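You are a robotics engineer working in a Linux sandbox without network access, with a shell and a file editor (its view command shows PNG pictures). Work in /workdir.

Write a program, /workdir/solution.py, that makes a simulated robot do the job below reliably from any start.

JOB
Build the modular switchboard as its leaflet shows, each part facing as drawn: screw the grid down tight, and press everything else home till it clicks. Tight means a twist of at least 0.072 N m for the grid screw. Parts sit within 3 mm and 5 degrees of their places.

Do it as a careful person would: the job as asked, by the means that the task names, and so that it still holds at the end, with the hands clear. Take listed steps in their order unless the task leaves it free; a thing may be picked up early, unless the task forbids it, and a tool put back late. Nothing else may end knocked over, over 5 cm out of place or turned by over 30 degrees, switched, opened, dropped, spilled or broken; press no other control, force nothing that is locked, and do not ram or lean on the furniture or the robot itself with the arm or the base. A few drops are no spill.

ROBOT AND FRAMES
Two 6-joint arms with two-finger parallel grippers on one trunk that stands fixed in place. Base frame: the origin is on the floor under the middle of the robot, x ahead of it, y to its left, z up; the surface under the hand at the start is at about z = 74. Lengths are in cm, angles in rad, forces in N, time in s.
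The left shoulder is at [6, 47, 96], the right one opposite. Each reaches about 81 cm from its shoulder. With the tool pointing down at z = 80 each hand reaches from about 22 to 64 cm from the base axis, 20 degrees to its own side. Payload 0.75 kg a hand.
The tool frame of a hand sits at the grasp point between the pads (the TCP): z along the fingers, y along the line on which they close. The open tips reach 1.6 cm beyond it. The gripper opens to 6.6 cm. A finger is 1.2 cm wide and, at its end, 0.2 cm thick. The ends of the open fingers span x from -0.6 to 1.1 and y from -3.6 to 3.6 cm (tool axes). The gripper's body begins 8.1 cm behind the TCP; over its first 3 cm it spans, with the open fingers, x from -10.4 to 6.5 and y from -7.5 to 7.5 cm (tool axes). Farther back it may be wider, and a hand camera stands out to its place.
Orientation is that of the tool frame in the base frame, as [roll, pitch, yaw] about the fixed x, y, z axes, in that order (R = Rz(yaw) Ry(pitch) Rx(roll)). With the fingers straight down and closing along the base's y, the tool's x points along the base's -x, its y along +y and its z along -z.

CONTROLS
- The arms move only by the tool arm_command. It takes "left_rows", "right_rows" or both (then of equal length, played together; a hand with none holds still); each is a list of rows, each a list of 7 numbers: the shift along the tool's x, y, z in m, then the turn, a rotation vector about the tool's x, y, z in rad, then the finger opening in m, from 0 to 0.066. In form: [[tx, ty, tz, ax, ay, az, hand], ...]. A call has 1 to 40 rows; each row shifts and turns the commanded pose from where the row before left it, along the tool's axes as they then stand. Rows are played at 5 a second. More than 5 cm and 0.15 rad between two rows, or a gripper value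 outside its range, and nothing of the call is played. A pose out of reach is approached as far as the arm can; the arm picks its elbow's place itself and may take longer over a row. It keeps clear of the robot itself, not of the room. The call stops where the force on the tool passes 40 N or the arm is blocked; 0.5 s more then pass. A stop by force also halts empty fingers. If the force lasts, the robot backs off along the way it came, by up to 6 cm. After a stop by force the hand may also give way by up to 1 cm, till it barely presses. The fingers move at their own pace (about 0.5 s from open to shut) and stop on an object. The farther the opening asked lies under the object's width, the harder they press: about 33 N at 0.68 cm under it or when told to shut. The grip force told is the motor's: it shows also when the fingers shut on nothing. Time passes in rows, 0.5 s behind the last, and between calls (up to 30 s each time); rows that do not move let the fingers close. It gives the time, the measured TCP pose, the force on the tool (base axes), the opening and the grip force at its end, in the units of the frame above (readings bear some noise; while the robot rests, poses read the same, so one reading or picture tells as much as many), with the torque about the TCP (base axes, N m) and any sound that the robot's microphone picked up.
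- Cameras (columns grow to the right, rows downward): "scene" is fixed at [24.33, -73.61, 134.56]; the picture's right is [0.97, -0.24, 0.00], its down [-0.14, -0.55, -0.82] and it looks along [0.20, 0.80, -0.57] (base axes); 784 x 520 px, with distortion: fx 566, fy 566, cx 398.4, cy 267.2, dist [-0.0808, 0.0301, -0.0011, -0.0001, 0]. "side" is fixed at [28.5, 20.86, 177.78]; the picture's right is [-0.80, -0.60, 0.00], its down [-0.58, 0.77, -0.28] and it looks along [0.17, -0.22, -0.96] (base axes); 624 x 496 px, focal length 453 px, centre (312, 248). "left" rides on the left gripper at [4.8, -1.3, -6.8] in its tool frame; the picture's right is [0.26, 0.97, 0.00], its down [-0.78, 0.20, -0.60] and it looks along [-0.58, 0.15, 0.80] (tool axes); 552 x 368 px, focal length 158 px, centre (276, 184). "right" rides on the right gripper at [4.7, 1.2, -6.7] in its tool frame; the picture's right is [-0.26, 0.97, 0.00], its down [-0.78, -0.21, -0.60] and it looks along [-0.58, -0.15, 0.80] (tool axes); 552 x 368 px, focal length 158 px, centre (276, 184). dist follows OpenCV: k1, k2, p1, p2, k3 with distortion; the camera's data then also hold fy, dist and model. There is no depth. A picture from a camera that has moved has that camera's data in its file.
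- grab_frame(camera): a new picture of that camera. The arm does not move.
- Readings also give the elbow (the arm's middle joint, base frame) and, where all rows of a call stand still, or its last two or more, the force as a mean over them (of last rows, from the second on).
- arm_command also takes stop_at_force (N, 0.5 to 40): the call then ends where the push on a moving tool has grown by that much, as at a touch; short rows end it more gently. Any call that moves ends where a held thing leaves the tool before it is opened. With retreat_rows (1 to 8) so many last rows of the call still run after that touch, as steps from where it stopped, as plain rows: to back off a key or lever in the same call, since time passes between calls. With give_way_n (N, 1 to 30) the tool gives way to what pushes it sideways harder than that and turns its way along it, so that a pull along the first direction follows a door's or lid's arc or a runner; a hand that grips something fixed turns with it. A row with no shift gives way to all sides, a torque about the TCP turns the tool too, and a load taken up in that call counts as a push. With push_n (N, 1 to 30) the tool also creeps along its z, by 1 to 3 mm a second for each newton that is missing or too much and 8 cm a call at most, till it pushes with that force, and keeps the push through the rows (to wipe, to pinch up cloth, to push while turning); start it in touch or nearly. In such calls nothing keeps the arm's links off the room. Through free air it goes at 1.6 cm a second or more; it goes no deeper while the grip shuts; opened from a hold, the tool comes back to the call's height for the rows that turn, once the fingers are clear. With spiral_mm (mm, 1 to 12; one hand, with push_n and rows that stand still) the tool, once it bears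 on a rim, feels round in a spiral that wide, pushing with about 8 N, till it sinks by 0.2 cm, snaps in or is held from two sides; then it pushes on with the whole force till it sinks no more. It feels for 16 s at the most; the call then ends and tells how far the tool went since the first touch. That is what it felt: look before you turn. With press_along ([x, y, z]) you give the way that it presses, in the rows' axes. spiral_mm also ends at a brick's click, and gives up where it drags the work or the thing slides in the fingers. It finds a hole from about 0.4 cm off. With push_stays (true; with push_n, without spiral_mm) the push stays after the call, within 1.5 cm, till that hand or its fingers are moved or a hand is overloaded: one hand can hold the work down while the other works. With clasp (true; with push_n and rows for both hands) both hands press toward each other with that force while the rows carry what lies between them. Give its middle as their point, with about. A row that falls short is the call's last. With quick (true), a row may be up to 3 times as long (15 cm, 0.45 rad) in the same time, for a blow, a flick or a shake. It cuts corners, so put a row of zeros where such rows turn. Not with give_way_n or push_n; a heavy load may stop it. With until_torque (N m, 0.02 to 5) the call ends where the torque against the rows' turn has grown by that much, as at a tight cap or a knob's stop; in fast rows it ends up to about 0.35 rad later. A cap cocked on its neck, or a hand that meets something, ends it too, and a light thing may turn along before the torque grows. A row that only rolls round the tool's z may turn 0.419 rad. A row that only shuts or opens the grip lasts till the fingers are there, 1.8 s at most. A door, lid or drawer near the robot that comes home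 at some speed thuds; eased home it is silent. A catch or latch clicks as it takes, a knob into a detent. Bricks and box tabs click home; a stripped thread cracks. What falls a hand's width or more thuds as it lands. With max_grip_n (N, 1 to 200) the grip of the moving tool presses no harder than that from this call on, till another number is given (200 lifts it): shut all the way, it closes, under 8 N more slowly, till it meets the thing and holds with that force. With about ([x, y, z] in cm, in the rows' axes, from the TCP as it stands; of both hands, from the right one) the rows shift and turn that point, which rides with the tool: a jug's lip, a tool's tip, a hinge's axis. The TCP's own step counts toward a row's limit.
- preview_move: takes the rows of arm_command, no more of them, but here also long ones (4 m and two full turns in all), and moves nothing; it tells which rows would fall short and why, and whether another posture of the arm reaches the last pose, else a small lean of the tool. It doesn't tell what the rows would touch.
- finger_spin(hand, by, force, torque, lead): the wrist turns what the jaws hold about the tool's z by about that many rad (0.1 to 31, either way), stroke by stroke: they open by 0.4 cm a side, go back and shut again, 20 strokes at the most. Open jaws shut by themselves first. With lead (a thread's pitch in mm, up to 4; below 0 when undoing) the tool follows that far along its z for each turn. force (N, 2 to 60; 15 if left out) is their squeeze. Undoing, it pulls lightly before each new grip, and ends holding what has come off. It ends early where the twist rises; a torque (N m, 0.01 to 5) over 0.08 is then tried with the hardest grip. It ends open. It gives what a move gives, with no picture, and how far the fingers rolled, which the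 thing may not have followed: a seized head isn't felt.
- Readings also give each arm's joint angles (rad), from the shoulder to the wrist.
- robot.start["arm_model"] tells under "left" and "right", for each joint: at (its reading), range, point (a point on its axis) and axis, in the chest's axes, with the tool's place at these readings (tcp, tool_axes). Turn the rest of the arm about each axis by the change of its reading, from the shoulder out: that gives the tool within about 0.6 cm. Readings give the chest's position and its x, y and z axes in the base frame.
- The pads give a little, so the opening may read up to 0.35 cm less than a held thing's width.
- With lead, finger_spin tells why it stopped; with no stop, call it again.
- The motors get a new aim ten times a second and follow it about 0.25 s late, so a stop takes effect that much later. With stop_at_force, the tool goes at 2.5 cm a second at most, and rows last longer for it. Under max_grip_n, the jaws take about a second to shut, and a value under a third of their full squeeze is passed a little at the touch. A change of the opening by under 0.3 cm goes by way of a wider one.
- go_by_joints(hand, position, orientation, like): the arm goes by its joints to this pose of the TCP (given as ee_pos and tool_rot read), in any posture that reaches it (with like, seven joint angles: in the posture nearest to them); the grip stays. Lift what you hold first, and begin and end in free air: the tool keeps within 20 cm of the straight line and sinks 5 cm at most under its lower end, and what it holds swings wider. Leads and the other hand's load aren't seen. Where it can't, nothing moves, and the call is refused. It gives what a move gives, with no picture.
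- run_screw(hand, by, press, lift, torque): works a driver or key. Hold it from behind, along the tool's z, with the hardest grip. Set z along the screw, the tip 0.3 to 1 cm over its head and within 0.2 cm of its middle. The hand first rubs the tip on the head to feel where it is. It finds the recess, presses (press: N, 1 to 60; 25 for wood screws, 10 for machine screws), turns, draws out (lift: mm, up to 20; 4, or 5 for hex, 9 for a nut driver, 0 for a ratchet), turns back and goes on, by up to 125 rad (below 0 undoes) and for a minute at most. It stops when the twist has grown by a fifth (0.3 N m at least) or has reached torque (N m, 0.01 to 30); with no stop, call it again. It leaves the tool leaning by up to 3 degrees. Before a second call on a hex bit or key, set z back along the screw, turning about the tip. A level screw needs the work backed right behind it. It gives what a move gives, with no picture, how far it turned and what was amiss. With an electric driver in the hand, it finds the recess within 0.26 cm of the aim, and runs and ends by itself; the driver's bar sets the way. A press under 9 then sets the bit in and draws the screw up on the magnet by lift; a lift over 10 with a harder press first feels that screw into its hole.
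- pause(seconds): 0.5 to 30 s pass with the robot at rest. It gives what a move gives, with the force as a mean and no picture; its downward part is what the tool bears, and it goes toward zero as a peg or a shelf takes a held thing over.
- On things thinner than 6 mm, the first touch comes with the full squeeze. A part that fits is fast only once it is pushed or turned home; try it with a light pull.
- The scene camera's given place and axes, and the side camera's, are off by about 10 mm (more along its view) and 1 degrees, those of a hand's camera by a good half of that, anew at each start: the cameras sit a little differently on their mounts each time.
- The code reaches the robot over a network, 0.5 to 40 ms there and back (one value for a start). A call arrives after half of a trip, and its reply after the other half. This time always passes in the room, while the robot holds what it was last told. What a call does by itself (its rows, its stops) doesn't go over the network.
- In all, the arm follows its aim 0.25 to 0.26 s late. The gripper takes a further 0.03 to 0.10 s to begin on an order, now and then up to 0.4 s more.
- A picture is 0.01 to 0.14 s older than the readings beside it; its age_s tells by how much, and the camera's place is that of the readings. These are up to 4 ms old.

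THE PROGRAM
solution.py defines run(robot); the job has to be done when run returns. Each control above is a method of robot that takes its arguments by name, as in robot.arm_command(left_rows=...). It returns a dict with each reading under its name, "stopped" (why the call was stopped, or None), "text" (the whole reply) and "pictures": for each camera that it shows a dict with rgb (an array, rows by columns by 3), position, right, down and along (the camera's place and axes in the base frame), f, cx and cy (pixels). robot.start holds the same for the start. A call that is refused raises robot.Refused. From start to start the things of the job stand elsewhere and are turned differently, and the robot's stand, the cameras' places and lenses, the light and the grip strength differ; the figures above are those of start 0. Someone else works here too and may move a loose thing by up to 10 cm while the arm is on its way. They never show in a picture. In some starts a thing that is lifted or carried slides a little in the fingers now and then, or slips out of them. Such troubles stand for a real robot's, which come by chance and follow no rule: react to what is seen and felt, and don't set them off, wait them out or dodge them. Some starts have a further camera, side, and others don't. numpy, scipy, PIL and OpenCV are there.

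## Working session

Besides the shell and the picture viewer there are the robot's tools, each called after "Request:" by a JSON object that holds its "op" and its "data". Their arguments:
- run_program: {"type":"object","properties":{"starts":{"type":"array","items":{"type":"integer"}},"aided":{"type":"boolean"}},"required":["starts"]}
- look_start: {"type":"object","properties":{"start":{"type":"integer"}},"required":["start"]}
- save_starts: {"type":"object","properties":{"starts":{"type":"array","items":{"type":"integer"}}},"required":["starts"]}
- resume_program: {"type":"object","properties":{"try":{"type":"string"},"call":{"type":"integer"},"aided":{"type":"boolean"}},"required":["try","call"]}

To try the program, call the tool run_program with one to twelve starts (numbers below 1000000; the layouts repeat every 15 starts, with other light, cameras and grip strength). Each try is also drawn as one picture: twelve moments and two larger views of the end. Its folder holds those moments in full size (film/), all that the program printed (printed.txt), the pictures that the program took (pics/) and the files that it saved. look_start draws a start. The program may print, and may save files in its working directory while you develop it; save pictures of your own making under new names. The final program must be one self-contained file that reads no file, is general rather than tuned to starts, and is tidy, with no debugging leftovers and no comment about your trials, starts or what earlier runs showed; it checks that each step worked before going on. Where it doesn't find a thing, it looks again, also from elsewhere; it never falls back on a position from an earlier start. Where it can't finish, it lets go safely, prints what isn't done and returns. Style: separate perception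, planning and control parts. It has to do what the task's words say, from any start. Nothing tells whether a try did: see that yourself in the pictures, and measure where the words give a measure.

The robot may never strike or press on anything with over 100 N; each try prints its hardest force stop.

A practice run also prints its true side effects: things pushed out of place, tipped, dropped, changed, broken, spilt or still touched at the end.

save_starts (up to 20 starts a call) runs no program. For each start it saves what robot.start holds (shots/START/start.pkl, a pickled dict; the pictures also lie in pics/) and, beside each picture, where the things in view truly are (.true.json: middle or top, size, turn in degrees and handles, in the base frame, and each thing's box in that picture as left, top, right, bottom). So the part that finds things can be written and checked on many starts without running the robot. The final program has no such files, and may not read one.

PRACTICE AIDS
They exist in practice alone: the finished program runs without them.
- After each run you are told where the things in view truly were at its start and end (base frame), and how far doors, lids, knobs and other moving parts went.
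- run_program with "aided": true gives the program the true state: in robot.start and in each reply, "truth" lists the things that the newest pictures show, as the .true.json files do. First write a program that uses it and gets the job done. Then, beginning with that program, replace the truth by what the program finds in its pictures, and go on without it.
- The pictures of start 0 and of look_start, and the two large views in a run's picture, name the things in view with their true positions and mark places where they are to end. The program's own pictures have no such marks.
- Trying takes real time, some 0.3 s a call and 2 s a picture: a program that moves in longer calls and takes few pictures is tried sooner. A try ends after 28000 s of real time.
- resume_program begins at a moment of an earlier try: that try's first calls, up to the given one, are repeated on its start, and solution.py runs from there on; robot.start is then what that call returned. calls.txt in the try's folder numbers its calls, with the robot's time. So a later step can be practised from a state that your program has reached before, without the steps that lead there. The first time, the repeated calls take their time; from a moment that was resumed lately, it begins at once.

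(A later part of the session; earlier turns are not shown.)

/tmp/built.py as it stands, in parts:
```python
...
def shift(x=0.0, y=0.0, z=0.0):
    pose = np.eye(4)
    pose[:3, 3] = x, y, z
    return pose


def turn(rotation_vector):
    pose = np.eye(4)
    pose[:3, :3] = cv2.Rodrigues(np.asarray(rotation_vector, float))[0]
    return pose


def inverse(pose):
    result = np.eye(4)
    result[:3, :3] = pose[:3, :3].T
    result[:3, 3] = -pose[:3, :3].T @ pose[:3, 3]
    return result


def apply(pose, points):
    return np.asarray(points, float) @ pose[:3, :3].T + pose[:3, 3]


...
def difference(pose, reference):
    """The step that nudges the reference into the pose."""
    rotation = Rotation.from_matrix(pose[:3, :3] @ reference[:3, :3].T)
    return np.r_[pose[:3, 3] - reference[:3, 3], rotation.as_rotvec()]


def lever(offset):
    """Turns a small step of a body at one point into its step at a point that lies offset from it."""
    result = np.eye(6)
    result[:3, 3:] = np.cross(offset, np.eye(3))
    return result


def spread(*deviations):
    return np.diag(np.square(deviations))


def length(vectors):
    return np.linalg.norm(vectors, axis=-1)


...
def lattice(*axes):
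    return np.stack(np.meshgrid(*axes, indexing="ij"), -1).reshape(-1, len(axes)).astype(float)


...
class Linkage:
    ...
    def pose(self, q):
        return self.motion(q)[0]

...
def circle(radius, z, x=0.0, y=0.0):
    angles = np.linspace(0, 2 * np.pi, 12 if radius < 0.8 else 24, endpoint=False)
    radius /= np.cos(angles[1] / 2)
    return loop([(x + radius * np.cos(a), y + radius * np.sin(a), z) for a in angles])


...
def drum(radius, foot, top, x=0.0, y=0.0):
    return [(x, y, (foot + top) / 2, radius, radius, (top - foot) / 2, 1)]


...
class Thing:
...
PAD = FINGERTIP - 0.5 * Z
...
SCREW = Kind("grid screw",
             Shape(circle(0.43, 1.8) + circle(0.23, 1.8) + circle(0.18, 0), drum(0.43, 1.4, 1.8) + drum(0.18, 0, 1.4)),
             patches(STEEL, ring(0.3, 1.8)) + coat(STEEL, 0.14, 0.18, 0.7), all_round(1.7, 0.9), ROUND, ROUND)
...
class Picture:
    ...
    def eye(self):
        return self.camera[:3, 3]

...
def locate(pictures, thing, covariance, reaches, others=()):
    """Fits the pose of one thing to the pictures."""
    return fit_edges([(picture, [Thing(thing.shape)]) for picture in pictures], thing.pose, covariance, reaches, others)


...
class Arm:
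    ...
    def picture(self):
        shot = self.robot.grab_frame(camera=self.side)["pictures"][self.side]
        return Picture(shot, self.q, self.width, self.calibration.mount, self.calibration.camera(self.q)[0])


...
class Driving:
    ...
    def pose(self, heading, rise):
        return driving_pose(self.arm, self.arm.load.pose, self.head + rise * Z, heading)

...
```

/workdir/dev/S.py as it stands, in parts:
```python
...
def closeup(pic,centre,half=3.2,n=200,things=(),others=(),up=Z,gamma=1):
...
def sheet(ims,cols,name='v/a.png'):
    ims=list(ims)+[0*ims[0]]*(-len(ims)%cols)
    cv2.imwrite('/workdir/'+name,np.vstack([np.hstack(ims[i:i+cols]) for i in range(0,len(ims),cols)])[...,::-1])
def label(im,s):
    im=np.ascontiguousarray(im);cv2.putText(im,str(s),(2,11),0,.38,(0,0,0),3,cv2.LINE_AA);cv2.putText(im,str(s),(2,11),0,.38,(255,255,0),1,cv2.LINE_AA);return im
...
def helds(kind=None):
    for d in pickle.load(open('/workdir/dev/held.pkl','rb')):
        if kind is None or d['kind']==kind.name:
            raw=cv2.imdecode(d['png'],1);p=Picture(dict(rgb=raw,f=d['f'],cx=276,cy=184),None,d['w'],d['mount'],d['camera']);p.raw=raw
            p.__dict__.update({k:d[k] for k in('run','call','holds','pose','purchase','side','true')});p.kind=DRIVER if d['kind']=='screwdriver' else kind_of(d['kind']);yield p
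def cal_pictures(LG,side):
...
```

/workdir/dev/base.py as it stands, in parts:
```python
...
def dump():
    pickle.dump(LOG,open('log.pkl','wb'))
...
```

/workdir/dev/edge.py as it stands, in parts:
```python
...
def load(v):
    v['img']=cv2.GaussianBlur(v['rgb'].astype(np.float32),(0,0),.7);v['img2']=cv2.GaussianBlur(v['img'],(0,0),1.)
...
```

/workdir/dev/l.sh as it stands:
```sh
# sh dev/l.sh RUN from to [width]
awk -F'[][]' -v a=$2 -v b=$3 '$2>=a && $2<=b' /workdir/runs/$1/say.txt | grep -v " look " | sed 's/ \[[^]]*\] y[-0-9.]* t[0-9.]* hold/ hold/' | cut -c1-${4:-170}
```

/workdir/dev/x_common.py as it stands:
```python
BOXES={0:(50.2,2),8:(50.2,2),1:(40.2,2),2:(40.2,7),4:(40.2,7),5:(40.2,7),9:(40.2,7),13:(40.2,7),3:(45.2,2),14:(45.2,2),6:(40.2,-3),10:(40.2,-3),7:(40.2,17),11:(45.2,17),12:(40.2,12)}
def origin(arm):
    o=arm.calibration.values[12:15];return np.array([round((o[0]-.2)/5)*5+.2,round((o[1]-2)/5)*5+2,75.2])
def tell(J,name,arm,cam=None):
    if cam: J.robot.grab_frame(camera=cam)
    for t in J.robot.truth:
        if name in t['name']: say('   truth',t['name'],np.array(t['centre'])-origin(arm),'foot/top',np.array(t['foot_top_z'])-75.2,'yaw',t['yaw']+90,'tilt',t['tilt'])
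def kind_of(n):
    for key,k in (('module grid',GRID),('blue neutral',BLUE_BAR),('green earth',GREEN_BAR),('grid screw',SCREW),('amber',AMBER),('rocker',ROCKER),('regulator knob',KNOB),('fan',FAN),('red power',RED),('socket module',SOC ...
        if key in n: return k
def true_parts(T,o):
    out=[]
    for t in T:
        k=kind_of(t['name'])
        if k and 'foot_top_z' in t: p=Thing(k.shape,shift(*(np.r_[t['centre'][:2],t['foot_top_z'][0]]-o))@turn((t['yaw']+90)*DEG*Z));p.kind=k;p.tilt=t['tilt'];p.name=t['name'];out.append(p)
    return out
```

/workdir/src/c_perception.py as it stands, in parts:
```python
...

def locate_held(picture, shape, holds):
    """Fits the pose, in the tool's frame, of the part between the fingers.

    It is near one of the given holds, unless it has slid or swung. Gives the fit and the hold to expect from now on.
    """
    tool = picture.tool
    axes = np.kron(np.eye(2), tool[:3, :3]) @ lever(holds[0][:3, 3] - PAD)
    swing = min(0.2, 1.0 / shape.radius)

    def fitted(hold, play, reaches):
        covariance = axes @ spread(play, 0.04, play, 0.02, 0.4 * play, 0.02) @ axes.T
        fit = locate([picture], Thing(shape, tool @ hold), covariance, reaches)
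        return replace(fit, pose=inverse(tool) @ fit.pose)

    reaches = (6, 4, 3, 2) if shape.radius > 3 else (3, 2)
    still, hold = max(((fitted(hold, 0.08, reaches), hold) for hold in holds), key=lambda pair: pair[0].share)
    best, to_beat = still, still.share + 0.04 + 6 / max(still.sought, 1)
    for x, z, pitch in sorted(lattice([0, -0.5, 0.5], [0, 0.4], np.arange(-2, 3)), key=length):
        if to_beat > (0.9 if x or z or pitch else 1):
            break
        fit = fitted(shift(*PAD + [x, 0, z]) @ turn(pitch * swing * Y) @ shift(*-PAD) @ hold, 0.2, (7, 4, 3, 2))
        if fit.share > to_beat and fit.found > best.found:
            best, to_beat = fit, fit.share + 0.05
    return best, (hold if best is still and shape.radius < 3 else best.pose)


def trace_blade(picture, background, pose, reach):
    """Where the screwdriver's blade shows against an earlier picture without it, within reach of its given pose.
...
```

```bash
cd /workdir && cat > /tmp/e.py <<'E'
from dev.ed import sub
sub('b','''circle(0.43, 1.8) + circle(0.23, 1.8) + circle(0.18, 0), drum(0.43, 1.4, 1.8) + drum(0.18, 0, 1.4)),''','''circle(0.43, 1.8) + circle(0.25, 1.8) + circle(0.43, 1.4) + circle(0.2, 0),
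                   drum(0.43, 1.4, 1.8) + drum(0.2, 0, 1.4)),''')
E
python3 - < /tmp/e.py; cat > dev/t22.py <<'E'
from dev.S import *
out=[]
for n,p in enumerate(helds()):
    if n%2!=int(sys.argv[1]): continue
    shape,tool=p.kind.shape,p.tool;hold=p.holds[0]
    axes = np.kron(np.eye(2), tool[:3, :3]) @ lever(hold[:3, 3] - PAD);swing = min(0.2, 1.0 / shape.radius);side=.07 if p.kind is SCREW else .02
    def fitted(hold, play, reaches):
        fit = locate([p], Thing(shape, tool @ hold), axes @ spread(play, 0.04, play, side, 0.4 * play, 0.02) @ axes.T, reaches)
        return replace(fit, pose=inverse(tool) @ fit.pose)
    still=max((fitted(h,.08,(6,4,3,2) if shape.radius>3 else (3,2)) for h in p.holds),key=lambda f:f.score)
    F=[fitted(shift(*PAD + [x, 0, z]) @ turn(pitch * swing * Y) @ shift(*-PAD) @ hold, 0.2, (6, 4, 3, 2)) for x,z,pitch in lattice([0,-.45,.45],[0,.4],np.arange(-2,3))]
    out.append((n,p.run,p.call,p.kind.name,hold,[(f.pose,f.score,f.share,f.sought) for f in [still]+F],None if p.true is None else (inverse(tool)@p.true[0],p.true[1]),tool))
pickle.dump(out,open(f'/tmp/h{sys.argv[1]}.pkl','wb'))
E
time (python3 -m dev.t22 0 & python3 -m dev.t22 1; wait); cat > /tmp/a.py <<'E'
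from dev.S import *
D=sorted(pickle.load(open('/tmp/h0.pkl','rb'))+pickle.load(open('/tmp/h1.pkl','rb')),key=lambda d:d[0])
K={}
for n,run,call,name,hold,F,true,tool in D:
    b=max(F[1:],key=lambda f:f[1]);K.setdefault(name,[]).append((F[0][1],b[1]-F[0][1]))
for k,v in K.items():
    v=np.array(v);print(k,len(v),np.percentile(v[:,0],[2,10,50,90]),np.percentile(v[:,1],[50,80,90,95,100]))
E
python3 - < /tmp/a.py
```

```text
Traceback (most recent call last):
  File "/workdir/dev/t22.py", line 5, in <module>
    shape,tool=p.kind.shape,p.tool;hold=p.holds[0]
               ^^^^^^^^^^^^
AttributeError: 'NoneType' object has no attribute 'shape'
Traceback (most recent call last):
  File "/workdir/dev/t22.py", line 5, in <module>
    shape,tool=p.kind.shape,p.tool;hold=p.holds[0]
               ^^^^^^^^^^^^
AttributeError: 'NoneType' object has no attribute 'shape'

real	0m27.210s
user	0m53.346s
sys	0m0.363s
Traceback (most recent call last):
  File "<stdin>", line 2, in <module>
FileNotFoundError: [Errno 2] No such file or directory: '/tmp/h0.pkl'
```

```bash
cd /workdir && sed -i "s/p.kind=DRIVER if d\['kind'\]=='screwdriver' else kind_of(d\['kind'\])/p.kind={'screwdriver':DRIVER,'socket':SOCKET}.get(d['kind']) or kind_of(d['kind'])/" dev/S.py; time (python3 -m dev.t22 0 & python3 -m dev.t22 1; wait); python3 - < /tmp/a.py
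```

```text
blue neutral bar 119 [0.36 0.44 0.56 0.63] [0.   0.02 0.06 0.1  0.16]
green earth bar 99 [0.35 0.43 0.54 0.6 ] [0.   0.01 0.02 0.03 0.15]
module grid 95 [0.6  0.62 0.67 0.71] [0.   0.   0.   0.01 0.35]
grid screw 128 [0.31 0.36 0.45 0.55] [0.04 0.08 0.1  0.12 0.15]
amber indicator 60 [0.52 0.58 0.67 0.74] [0.   0.01 0.01 0.02 0.34]
white rocker switch 96 [0.47 0.55 0.59 0.68] [0.01 0.03 0.05 0.07 0.32]
fan regulator 16 [0.58 0.58 0.6  0.64] [0.   0.   0.   0.   0.01]
red power switch 17 [0.45 0.47 0.5  0.53] [0.   0.02 0.04 0.05 0.05]
socket 19 [0.54 0.55 0.59 0.66] [0.   0.   0.01 0.01 0.01]
cream blank 27 [0.5  0.53 0.58 0.65] [0.   0.01 0.02 0.03 0.05]
grey bell push 13 [0.5  0.51 0.55 0.64] [0.   0.   0.   0.01 0.01]
cover plate 15 [0.74 0.75 0.8  0.82] [0. 0. 0. 0. 0.]
regulator knob 13 [0.33 0.49 0.52 0.54] [0.01 0.02 0.03 0.13 0.28]
screwdriver 15 [0.39 0.41 0.49 0.5 ] [0.01 0.02 0.02 0.02 0.02]
real	1m7.918s
user	2m14.585s
sys	0m0.322s
```

```bash
cd /workdir && cat > /tmp/a.py <<'E'
from dev.S import *
D=sorted(pickle.load(open('/tmp/h0.pkl','rb'))+pickle.load(open('/tmp/h1.pkl','rb')),key=lambda d:d[0]);ims=[]
for p,(n,run,call,name,hold,F,true,tool) in zip(helds(),D):
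    b=max(F[1:],key=lambda f:f[1]);d=difference(b[0],F[0][0])
    if 'screw' not in name and b[1]-F[0][1]>.035:
        c=apply(tool@hold,p.kind.shape.high*Z/2);r=min(p.kind.shape.radius,4)
        im=closeup(p,c,r,200,[Thing(p.kind.shape,tool@b[0])],up=-tool[:3,0],gamma=.8)
        ims.append(label(im,f'{run[9:]}:{call} {F[0][1]:.2f}>{b[1]:.2f} {d[0]:.1f},{d[2]:.1f},{np.degrees(d[4]):.0f}'))
print(len(ims));sheet(ims[:40],8)
E
python3 - < /tmp/a.py
```

```text
49
```

View /workdir/v/a.png

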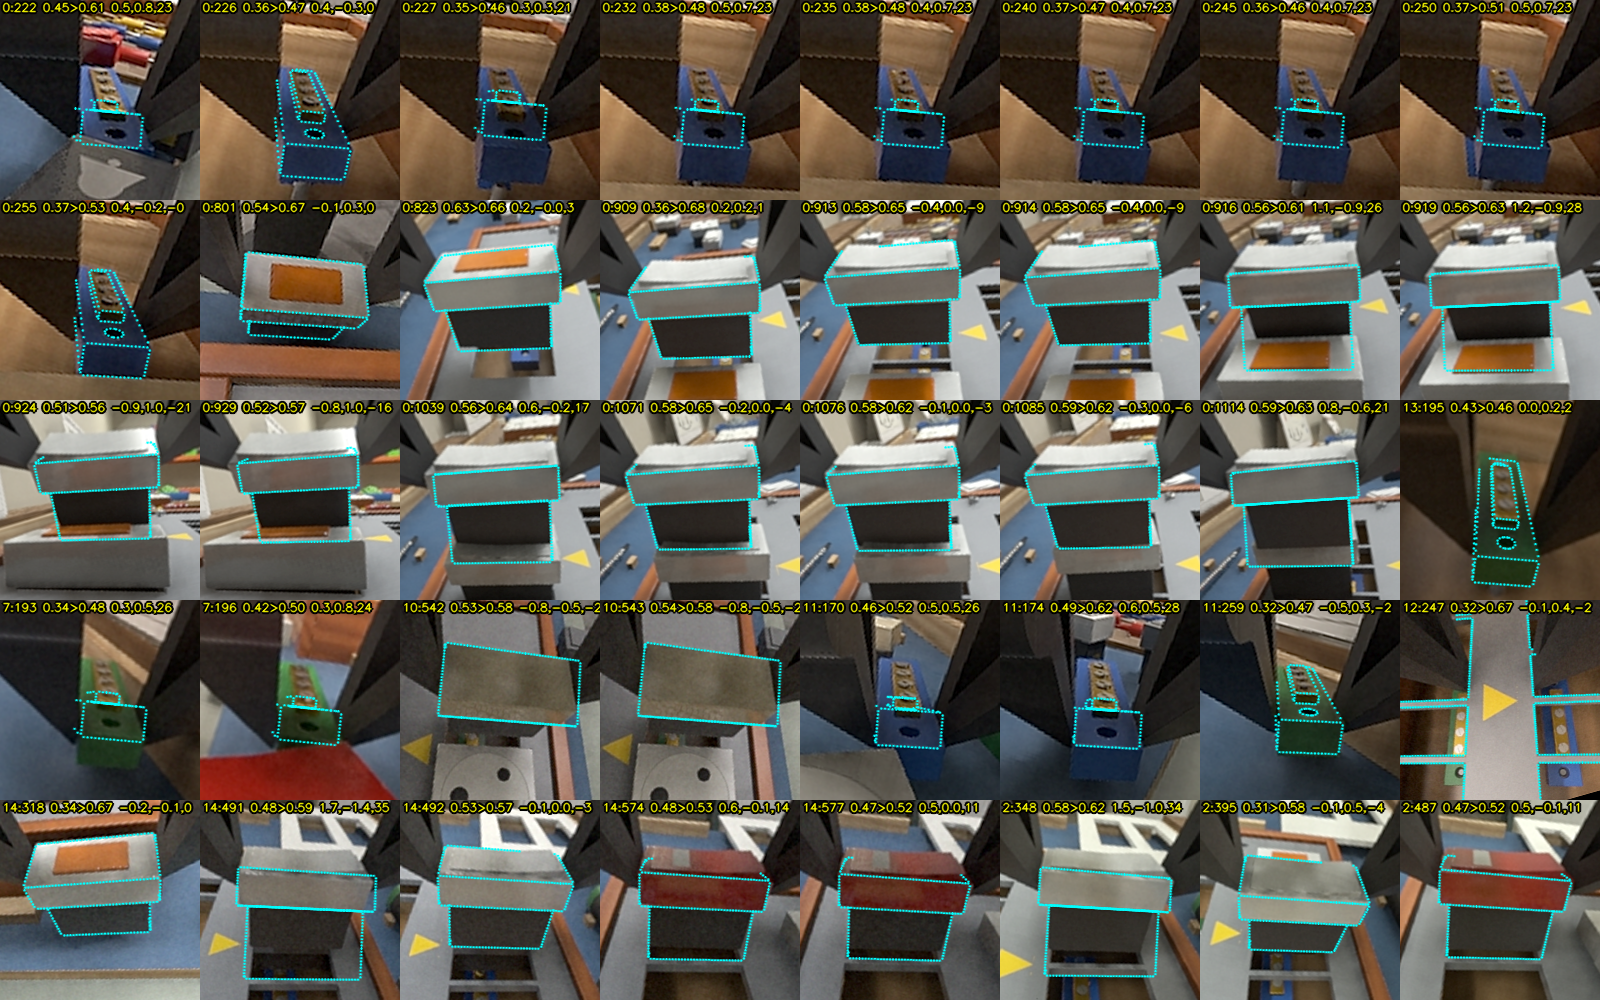

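```bash
cd /workdir && cat > /tmp/a.py <<'E'
from dev.S import *
D=sorted(pickle.load(open('/tmp/h0.pkl','rb'))+pickle.load(open('/tmp/h1.pkl','rb')),key=lambda d:d[0]);ims=[]
for p,(n,run,call,name,hold,F,true,tool) in zip(helds(),D):
    m=lambda f:(f[1]*(f[3]+3)-.2*f[3])/F[0][3]-.25*abs(difference(f[0],hold)[4])
    b=max(F[1:],key=m);d=difference(b[0],F[0][0])
    if m(b)-m(F[0])>(.06 if 'screw' in name else .025):
        c=apply(tool@hold,p.kind.shape.high*Z/2);r=min(p.kind.shape.radius,4)*(.6 if 'screw' in name else 1)
        im=closeup(p,c,r,200,[Thing(p.kind.shape,tool@b[0])],up=-tool[:3,0],gamma=.8)
        ims.append(label(im,f'{run[9:]}:{call} {m(F[0]):.2f}>{m(b):.2f} {d[0]:.1f},{d[2]:.1f},{np.degrees(d[4]):.0f}'))
print(len(ims));sheet(ims[:40],8)
E
python3 - < /tmp/a.py
```

```text
96
```

View /workdir/v/a.png

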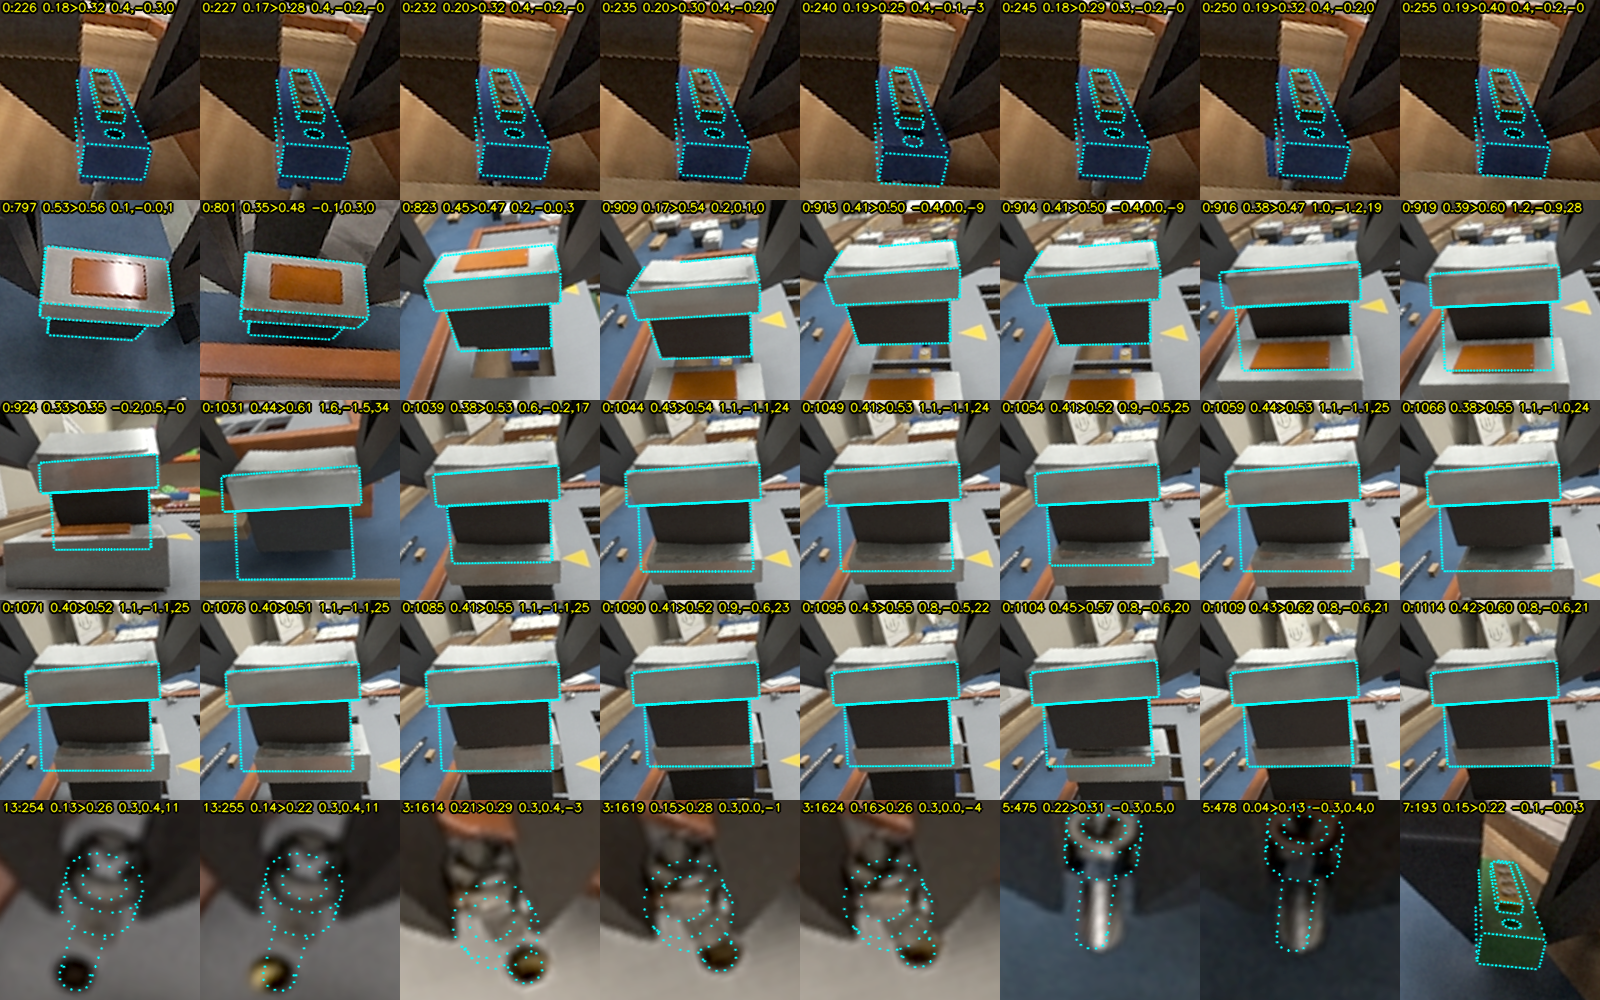

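```bash
cd /workdir && for r in runs/037_* runs/044_* runs/051_*; do echo "${r#runs/} takes $(grep -c '\] held' $r/say.txt) $(awk '/ PLAN /{k=$3" "$4} / stroke /{k="stroke"} /thud|left the tool/{if(k!="stroke")printf "%s %s %s%s; ",$1,k,($0~/thud/?"T":""),($0~/left the/?"L":"")}' $r/say.txt | cut -c1-200)"; done
```

```text
037_start10 takes 1 
037_start11 takes 8 
037_start12 takes 4 [147] blue neutral L; 
037_start2 takes 12 
037_start3 takes 1 
037_start4 takes 1 
037_start7 takes 1 
037_start8 takes 1 
044_start0 takes 14 
044_start1 takes 1 
044_start13 takes 6 [776] grid screw T; 
044_start3 takes 7 
044_start5 takes 5 
044_start6 takes 1 
044_start7 takes 6 
044_start9 takes 4 
051_start0 takes 0 
051_start1 takes 4 
051_start10 takes 15 
051_start11 takes 13 
051_start12 takes 7 
051_start14 takes 15 
051_start2 takes 17 
051_start3 takes 1 
051_start6 takes 7 
051_start7 takes 14 
051_start8 takes 9 [188] blue neutral T; 
051_start9 takes 6 [171] blue neutral L; 
```

```bash
cd /workdir && sh dev/l.sh 037_start12 140 175 140; echo; sh dev/l.sh 051_start9 165 200 140; echo; sh dev/l.sh 051_start8 180 200 140;echo;  sh dev/l.sh 044_start13 772 780 140; cat dev/moves.py; python3 -m dev.moves $(ls runs | grep -E "^(044|051)") 2>&1 | cut -c1-260 | head -70
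```

```text
[141] confirm blue neutral bar 0.88 <-3 -1 2|0.2 0.0 0.1> 0.0
[143] at <-10 5 -11|0.1 0.2 0.2> [9.6 6.9 -1.9]
[146] held 84 101 <-3 -4 -6|-0.1 -0.1 0.5> w 1.7
[147] ! w 0.0 stopped in row 9 (right hand): the held thing left the tool
[147] FAILURE the arm was stopped on its way
[154] found blue neutral bar [12.53 -24.39 0.01] y16.7 t0.1 1.04 0.0
[154] PLAN blue neutral bar [12.53 -24.39 0.01] y16.7 t0.1 right 8.89 [-6.1 -15.5 0. ] y60.0 t0.0 tool [13.26 -26.83 1.94] y-73.3 t0.1 [-3.9
[158] confirm blue neutral bar 0.92 <-13 -7 -2|0.0 -0.0 -0.4> 0.0
[161] confirm blue neutral bar 0.71 <-1 1 -1|-0.1 -0.2 0.2> 0.0
[163] at <17 49 68|0.7 -0.7 0.1> [6. 5.6 8.2]
[166] held 116 142 <0 0 7|-0.5 -0.9 0.4> w 1.7
[173] set down <7 0 7|-0.0 -0.1 -0.2> [-3. -6.7 3.5]
[175] PLAN blue neutral bar [-6.1 -15.5 0. ] y60.0 t0.0 left 2.21 True tool [-4.11 -16.65 1.98] y-30.0 t12.0 [3. -2.3 2.74] y-90.0 t12.0

[165] confirm blue neutral bar 0.88 <-2 1 0|0.0 0.2 0.0> 0.0
[167] at <1 2 -4|-0.1 0.1 0.2> [-8.1 -4.9 0.9]
[170] held 94 98 <3 1 1|0.2 -0.1 0.1> w 1.7
[171] ! w 0.0 stopped in row 9 (right hand): the held thing left the tool
[171] FAILURE the arm was stopped on its way
[179] found blue neutral bar [11.84 -24.35 -0.02] y2.7 t0.2 1.08 0.0
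[179] PLAN blue neutral bar [11.84 -24.35 -0.02] y2.7 t0.2 right 10.22 True tool [11.73 -22.12 1.96] y-87.3 t18.1 [3. -2.23 2.74] y90.0 t18.
[182] confirm blue neutral bar 1.13 <-11 -6 1|-0.1 -0.1 -0.1> 0.0
[185] confirm blue neutral bar 1.09 <-5 5 0|-0.1 -0.2 0.1> 0.0
[187] at <15 14 22|0.3 -0.3 -0.1> [-0.2 -0.8 -3.2]
[190] held 91 94 <-10 -1 -6|0.1 -0.2 0.5> w 1.7
[194] align 1.8 0.17 <11 -15 -29|-1.8 0.3 0.4> box 104 108 hold 90 91 <7 2 5|-0.2 1.4 -0.2> 0.29
[196] align 1.8 0.1 <-10 6 -3|-0.3 0.3 0.0> box 102 108 hold 95 96 <1 1 -2|-0.2 0.2 0.0> 0.27
[197] align 1.22 0.14 <-12 4 55|-0.4 0.6 -0.1> box 102 108 hold 94 96 <1 0 -1|-0.3 0.1 0.2> 0.26

[182] confirm blue neutral bar 1.07 <14 7 1|0.2 -0.0 0.0> 0.0
[185] confirm blue neutral bar 1.05 <-4 -2 -1|0.1 0.1 0.0> 0.0
[187] at <33 11 87|0.6 -1.3 0.5> [-13.1 -5.7 20.1]
[187] lost blue neutral bar [-6. -24.45 0.01] y-180.0 t0.2
[187] FAILURE something keeps the hand from the blue neutral bar
[188] ! w 6.61 heard: thud
[190] lost red power switch [-11.2 -29.15 0.04] y-127.3 t0.2
[193] found blue neutral bar [-5.76 -24.5 0.03] y0.3 t0.1 1.02 0.0

[773] confirm grid screw 0.65 <6 0 0|0.0 -0.1 -0.0> 0.0
[775] at <-3 5 -5|0.3 0.1 -0.0> [-2. 3.5 1.1]
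[776] ! w 0.82 heard: thud
[778] held 22 36 <1 -1 -0|0.0 0.1 -0.0> w 0.82
from dev.S import *
for run in sys.argv[1:]:
    f=open(f'/workdir/runs/{run}/log.pkl','rb');known=[];i=-1;print('==',run)
    while True:
        try: n,kw,r=pickle.load(f)
        except EOFError: break
        i+=1
        if isinstance(r,str): continue
        for t in [t for t in r.get('truth') or [] if 'foot_top_z' in t]:
            same=[k for k in known if k['name']==t['name']]
            m=[k for k in same if length(np.subtract(k['centre'],t['centre']))<.35 and abs((k['yaw']-t['yaw']+180)%360-180)<6]
            if m: m[0]['last']=i;continue
            if t['foot_top_z'][0]>75.75 and t['name'] not in('grey module grid','white cover plate') or t['foot_top_z'][0]>77.5: continue
            t['last']=i;known.append(t)
            if len(same)>={'white rocker switch':4,'grid screw':2}.get(t['name'],1): print(i,t['name'],t['centre'],t['yaw'],t['tilt'],'|',[(k['centre'][:2],k['yaw'],k['last']) for k in same if k['last']<i and length(np.subtract(k['centre'],t['centre']))<12])
== 044_start0
130 fan regulator [65.0, -34.9, 77.4] -93.0 0 | [([58.2, -33.0], -90.0, 129)]
168 blue neutral bar [63.0, -24.6, 76.0] 85.0 1 | [([63.4, -24.4], 100.0, 167)]
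174 blue neutral bar [42.5, -28.7, 75.9] 0.0 1 | []
194 blue neutral bar [41.1, -28.6, 76.0] 120.0 1 | [([42.5, -28.7], 0.0, 188)]
374 grid screw [36.3, -9.9, 76.5] 55.0 2 | [([36.2, -9.9], 55.0, 373)]
689 grid screw [39.6, -4.5, 76.5] -160.0 2 | [([36.2, -9.9], 55.0, 373), ([36.3, -9.9], 55.0, 375)]
691 grid screw [39.6, -4.6, 76.1] -160.0 2 | [([36.2, -9.9], 55.0, 373), ([36.3, -9.9], 55.0, 375), ([39.6, -4.5], -160.0, 690)]
800 amber indicator module [39.6, -6.1, 77.5] 0.0 2 | []
804 amber indicator module [39.7, -6.0, 77.0] -1.0 1 | [([39.6, -6.1], 0.0, 803)]
888 white rocker switch [39.6, -6.0, 77.2] 0.0 0 | [([42.2, -14.8], -164.0, 882)]
== 044_start1
== 044_start13
139 grey bell push [52.8, -3.7, 76.9] 6.0 0 | [([50.6, -5.8], 3.0, 138)]
760 grid screw [29.6, 0.3, 76.3] 90.0 2 | []
776 white rocker switch [48.0, -24.9, 2.3] -57.0 172 | []
777 white rocker switch [48.9, -25.5, 1.7] -41.0 180 | [([48.0, -24.9], -57.0, 776)]
== 044_start3
185 green earth bar [62.8, -18.6, 76.1] -106.0 1 | [([62.2, -18.5], -90.0, 184)]
191 green earth bar [34.7, -12.0, 76.2] -90.0 2 | []
1591 grid screw [34.5, -4.4, 76.4] -48.0 2 | []
== 044_start5
476 grid screw [31.3, -5.3, 76.7] 125.0 6 | []
479 grid screw [31.6, -5.3, 76.1] 126.0 6 | [([31.3, -5.3], 125.0, 478)]
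== 044_start6
== 044_start7
150 blue neutral bar [34.0, -0.1, 75.9] -90.0 0 | []
191 green earth bar [57.9, -3.4, 76.1] -107.0 1 | [([57.2, -3.5], -90.0, 190)]
197 green earth bar [31.1, -5.9, 76.1] -90.0 1 | []
205 green earth bar [35.3, -1.7, 75.9] -96.0 0 | [([31.1, -5.9], -90.0, 204)]
2043 white rocker switch [28.7, -20.7, 76.9] -31.0 0 | [([29.0, -20.9], -31.0, 2042), ([36.0, -18.0], -172.0, 2042)]
2043 fan regulator [56.3, -21.0, 77.4] -115.0 0 | [([56.6, -21.2], -115.0, 2042)]
2059 black regulator knob [42.2, -19.2, 75.9] -97.0 0 | [([42.5, -19.4], -97.0, 2058)]
2060 grey bell push [49.9, -18.9, 76.9] -16.0 0 | [([50.2, -19.1], -16.0, 2059)]
2078 white rocker switch [28.9, 9.4, 76.9] -1.0 0 | [([29.1, 9.1], -1.0, 2077), ([28.5, -0.3], -65.0, 2077)]
2078 white rocker switch [28.3, 0.0, 76.9] -65.0 0 | [([29.1, 9.1], -1.0, 2077), ([28.5, -0.3], -65.0, 2077)]
2078 white rocker switch [35.7, -17.8, 76.9] -172.0 0 | [([29.0, -20.9], -31.0, 2042), ([36.0, -18.0], -172.0, 2077)]
2109 red power switch [29.2, -13.6, 76.9] -75.0 0 | [([29.4, -13.9], -75.0, 2108)]
== 044_start9
== 051_start0
154 cream blank module [51.7, -31.1, 76.9] 154.0 0 | [([50.9, -34.8], 155.0, 153)]
== 051_start1
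353 grid screw [57.3, -13.5, 75.7] 41.0 92 | [([54.9, -10.8], 31.0, 352)]
354 grid screw [59.0, -15.5, 75.5] 40.0 80 | [([54.9, -10.8], 31.0, 352), ([57.3, -13.5], 41.0, 353)]
== 051_start10
== 051_start11
168 blue neutral bar [57.8, -3.7, 76.0] -106.0 1 | [([57.2, -3.5], -90.0, 167)]
175 blue neutral bar [36.0, -11.5, 76.2] 120.0 1 | []
223 grey bell push [34.6, -8.8, 77.4] 0.0 1 | [([35.1, -19.5], 165.0, 217)]
225 grey bell push [34.5, -9.0, 77.0] 0.0 0 | [([35.1, -19.5], 165.0, 217), ([34.6, -8.8], 0.0, 224)]
237 socket module [53.4, -10.5, 77.2] -94.0 1 | [([53.2, -10.5], -90.0, 236)]
243 socket module [39.1, -10.5, 77.2] -90.0 0 | []
247 socket module [38.9, -10.4, 76.9] -90.0 0 | [([39.1, -10.5], -90.0, 246)]
257 green earth bar [62.9, -3.0, 75.9] -115.0 1 | [([62.2, -3.5], -90.0, 256)]
263 green earth bar [34.4, -17.7, 76.1] -88.0 3 | []
284 green earth bar [42.0, -1.5, 76.4] 60.0 1 | []
286 green earth bar [42.1, -1.4, 76.0] 60.0 1 | [([42.0, -1.5], 60.0, 285)]
292 white rocker switch [36.3, -3.5, 76.9] -89.0 0 | [([37.5, 0.0], -90.0, 291), ([44.6, -5.3], 119.0, 291)]
377 grid screw [31.5, 0.5, 76.6] 15.0 3 | [([31.4, 0.6], 15.0, 376)]
400 grid screw [39.1, 2.7, 76.5] 15.0 1 | [([31.4, 0.6], 15.0, 376), ([31.5, 0.5], 15.0, 378)]
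402 grid screw [39.1, 2.7, 76.1] 15.0 0 | [([31.4, 0.6], 15.0, 376), ([31.5, 0.5], 15.0, 378), ([39.1, 2.7], 15.0, 401)]
525 grid screw [31.9, -17.7, 76.6] 119.0 7 | [([31.6, -17.8], 118.0, 524)]
530 grid screw [34.4, 0.0, 76.4] 119.0 7 | [([31.4, 0.6], 15.0, 376), ([31.5, 0.5], 15.0, 378), ([39.1, 2.7], 15.0, 401), ([39.1, 2.7], 15.0, 412)]
== 051_start12
150 blue neutral bar [34.1, -3.5, 76.0] -30.0 1 | []
383 grid screw [29.7, 2.5, 76.4] 86.0 3 | []
== 051_start14
300 amber indicator module [34.7, -6.0, 77.4] 0.0 0 | []
302 amber indicator module [34.7, -5.9, 77.0] 0.0 0 | [([34.7, -6.0], 0.0, 301)]
316 amber indicator module [34.9, -6.3, 77.3] 0.0 1 | [([34.7, -6.0], 0.0, 301), ([34.7, -5.9], 0.0, 315)]
```

```bash
cd /workdir && cat > /tmp/e.py <<'E'
from dev.ed import sub
# --- held fit
sub('c','''def locate_held(picture, shape, holds):
...
    return best, (hold if best is still and shape.radius < 3 else best.pose)''','''def locate_held(picture, shape, holds):
    """Fits the pose, in the tool's frame, of the part between the fingers.

    It is near one of the given holds, unless it has slid or swung. Gives the fit and the hold to expect from now on.
    """
    tool, tiny = picture.tool, shape.high[0] < 0.5
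    axes = np.kron(np.eye(2), tool[:3, :3]) @ lever(holds[0][:3, 3] - PAD)

    def fitted(hold, play, reaches):
        covariance = axes @ spread(play, 0.04, play, 0.07 if tiny else 0.02, 0.3 * play, 0.02) @ axes.T
        fit = locate([picture], Thing(shape, tool @ hold), covariance, reaches)
        return replace(fit, pose=inverse(tool) @ fit.pose)

    def moved(xs, zs, pitches):
        return [fitted(shift(*PAD + [x, 0, z]) @ turn(pitch * Y) @ shift(*-PAD) @ hold, 0.16, reaches)
                for x, z, pitch in lattice(xs, zs, pitches)]

    def merit(fit):
        odds = 0.25 * abs(difference(fit.pose, hold)[4]) - (fit is still) * (0.08 if tiny else 0.025)
        return fit.contrast / max(fit.sought, still.sought, 1) - odds

    reaches = (6, 4, 3, 2) if shape.radius > 3 else (3, 2)
    still, hold = max(((fitted(hold, 0.08, reaches), hold) for hold in holds), key=lambda pair: pair[0].score)
    best = max([still, *moved(np.linspace(-0.6, 0.6, 5), [-0.3, 0, 0.3, 0.6][tiny:4 - tiny], [0])], key=merit)
    if best.share < (0.55 if tiny else 0.85):
        best = max([best, *moved([-0.4, 0, 0.4], [0, 0.4], np.array([-2, -1, 1, 2]) * min(0.2, 0.8 / shape.radius))], key=merit)
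    return best, (hold if best is still and shape.radius < 3 else best.pose)''')
E
python3 - < /tmp/e.py; sed -i 's/\[-0.3, 0, 0.3, 0.6\]\[tiny:4 - tiny\]/[0, 0.3] if tiny else [-0.3, 0, 0.3, 0.6]/' src/c_perception.py; cat > dev/t22.py <<'E'
from dev.S import *
out=[]
for n,p in enumerate(helds()):
    if n%2!=int(sys.argv[1]): continue
    c=apply(p.tool@p.holds[0],p.kind.shape.high*Z/2)
    if p.kind is SCREW and length(abs(c)-[0,9,5.5])<2: continue
    f,h=locate_held(p,p.kind.shape,p.holds);d=difference(f.pose,p.holds[0]);d[:3]=apply(f.pose@inverse(p.holds[0]),PAD)-PAD
    if length(d[:3])>.2 or abs(d[4])>.06 or p.kind is SCREW and len(sys.argv)>2:
        r=min(p.kind.shape.radius,4)*(.6 if p.kind is SCREW else 1)
        out.append((n,p.kind is SCREW,label(closeup(p,c,r,160,[Thing(p.kind.shape,p.tool@f.pose)],up=-p.tool[:3,0],gamma=.8),f'{p.run[9:]}:{p.call} {f.share:.1f} {d[0]:.1f},{d[2]:.1f},{np.degrees(d[4]):.0f}')))
pickle.dump(out,open(f'/tmp/h{sys.argv[1]}.pkl','wb'))
E
time (python3 -m dev.t22 0 s & python3 -m dev.t22 1 s; wait); cat > /tmp/a.py <<'E'
from dev.S import *
D=sorted(pickle.load(open('/tmp/h0.pkl','rb'))+pickle.load(open('/tmp/h1.pkl','rb')),key=lambda d:(d[1],d[0]));print(len(D));sheet([d[2] for d in D][:80],10)
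E
python3 - < /tmp/a.py
```

```text
73
real	0m54.097s
user	1m45.970s
sys	0m0.472s
```

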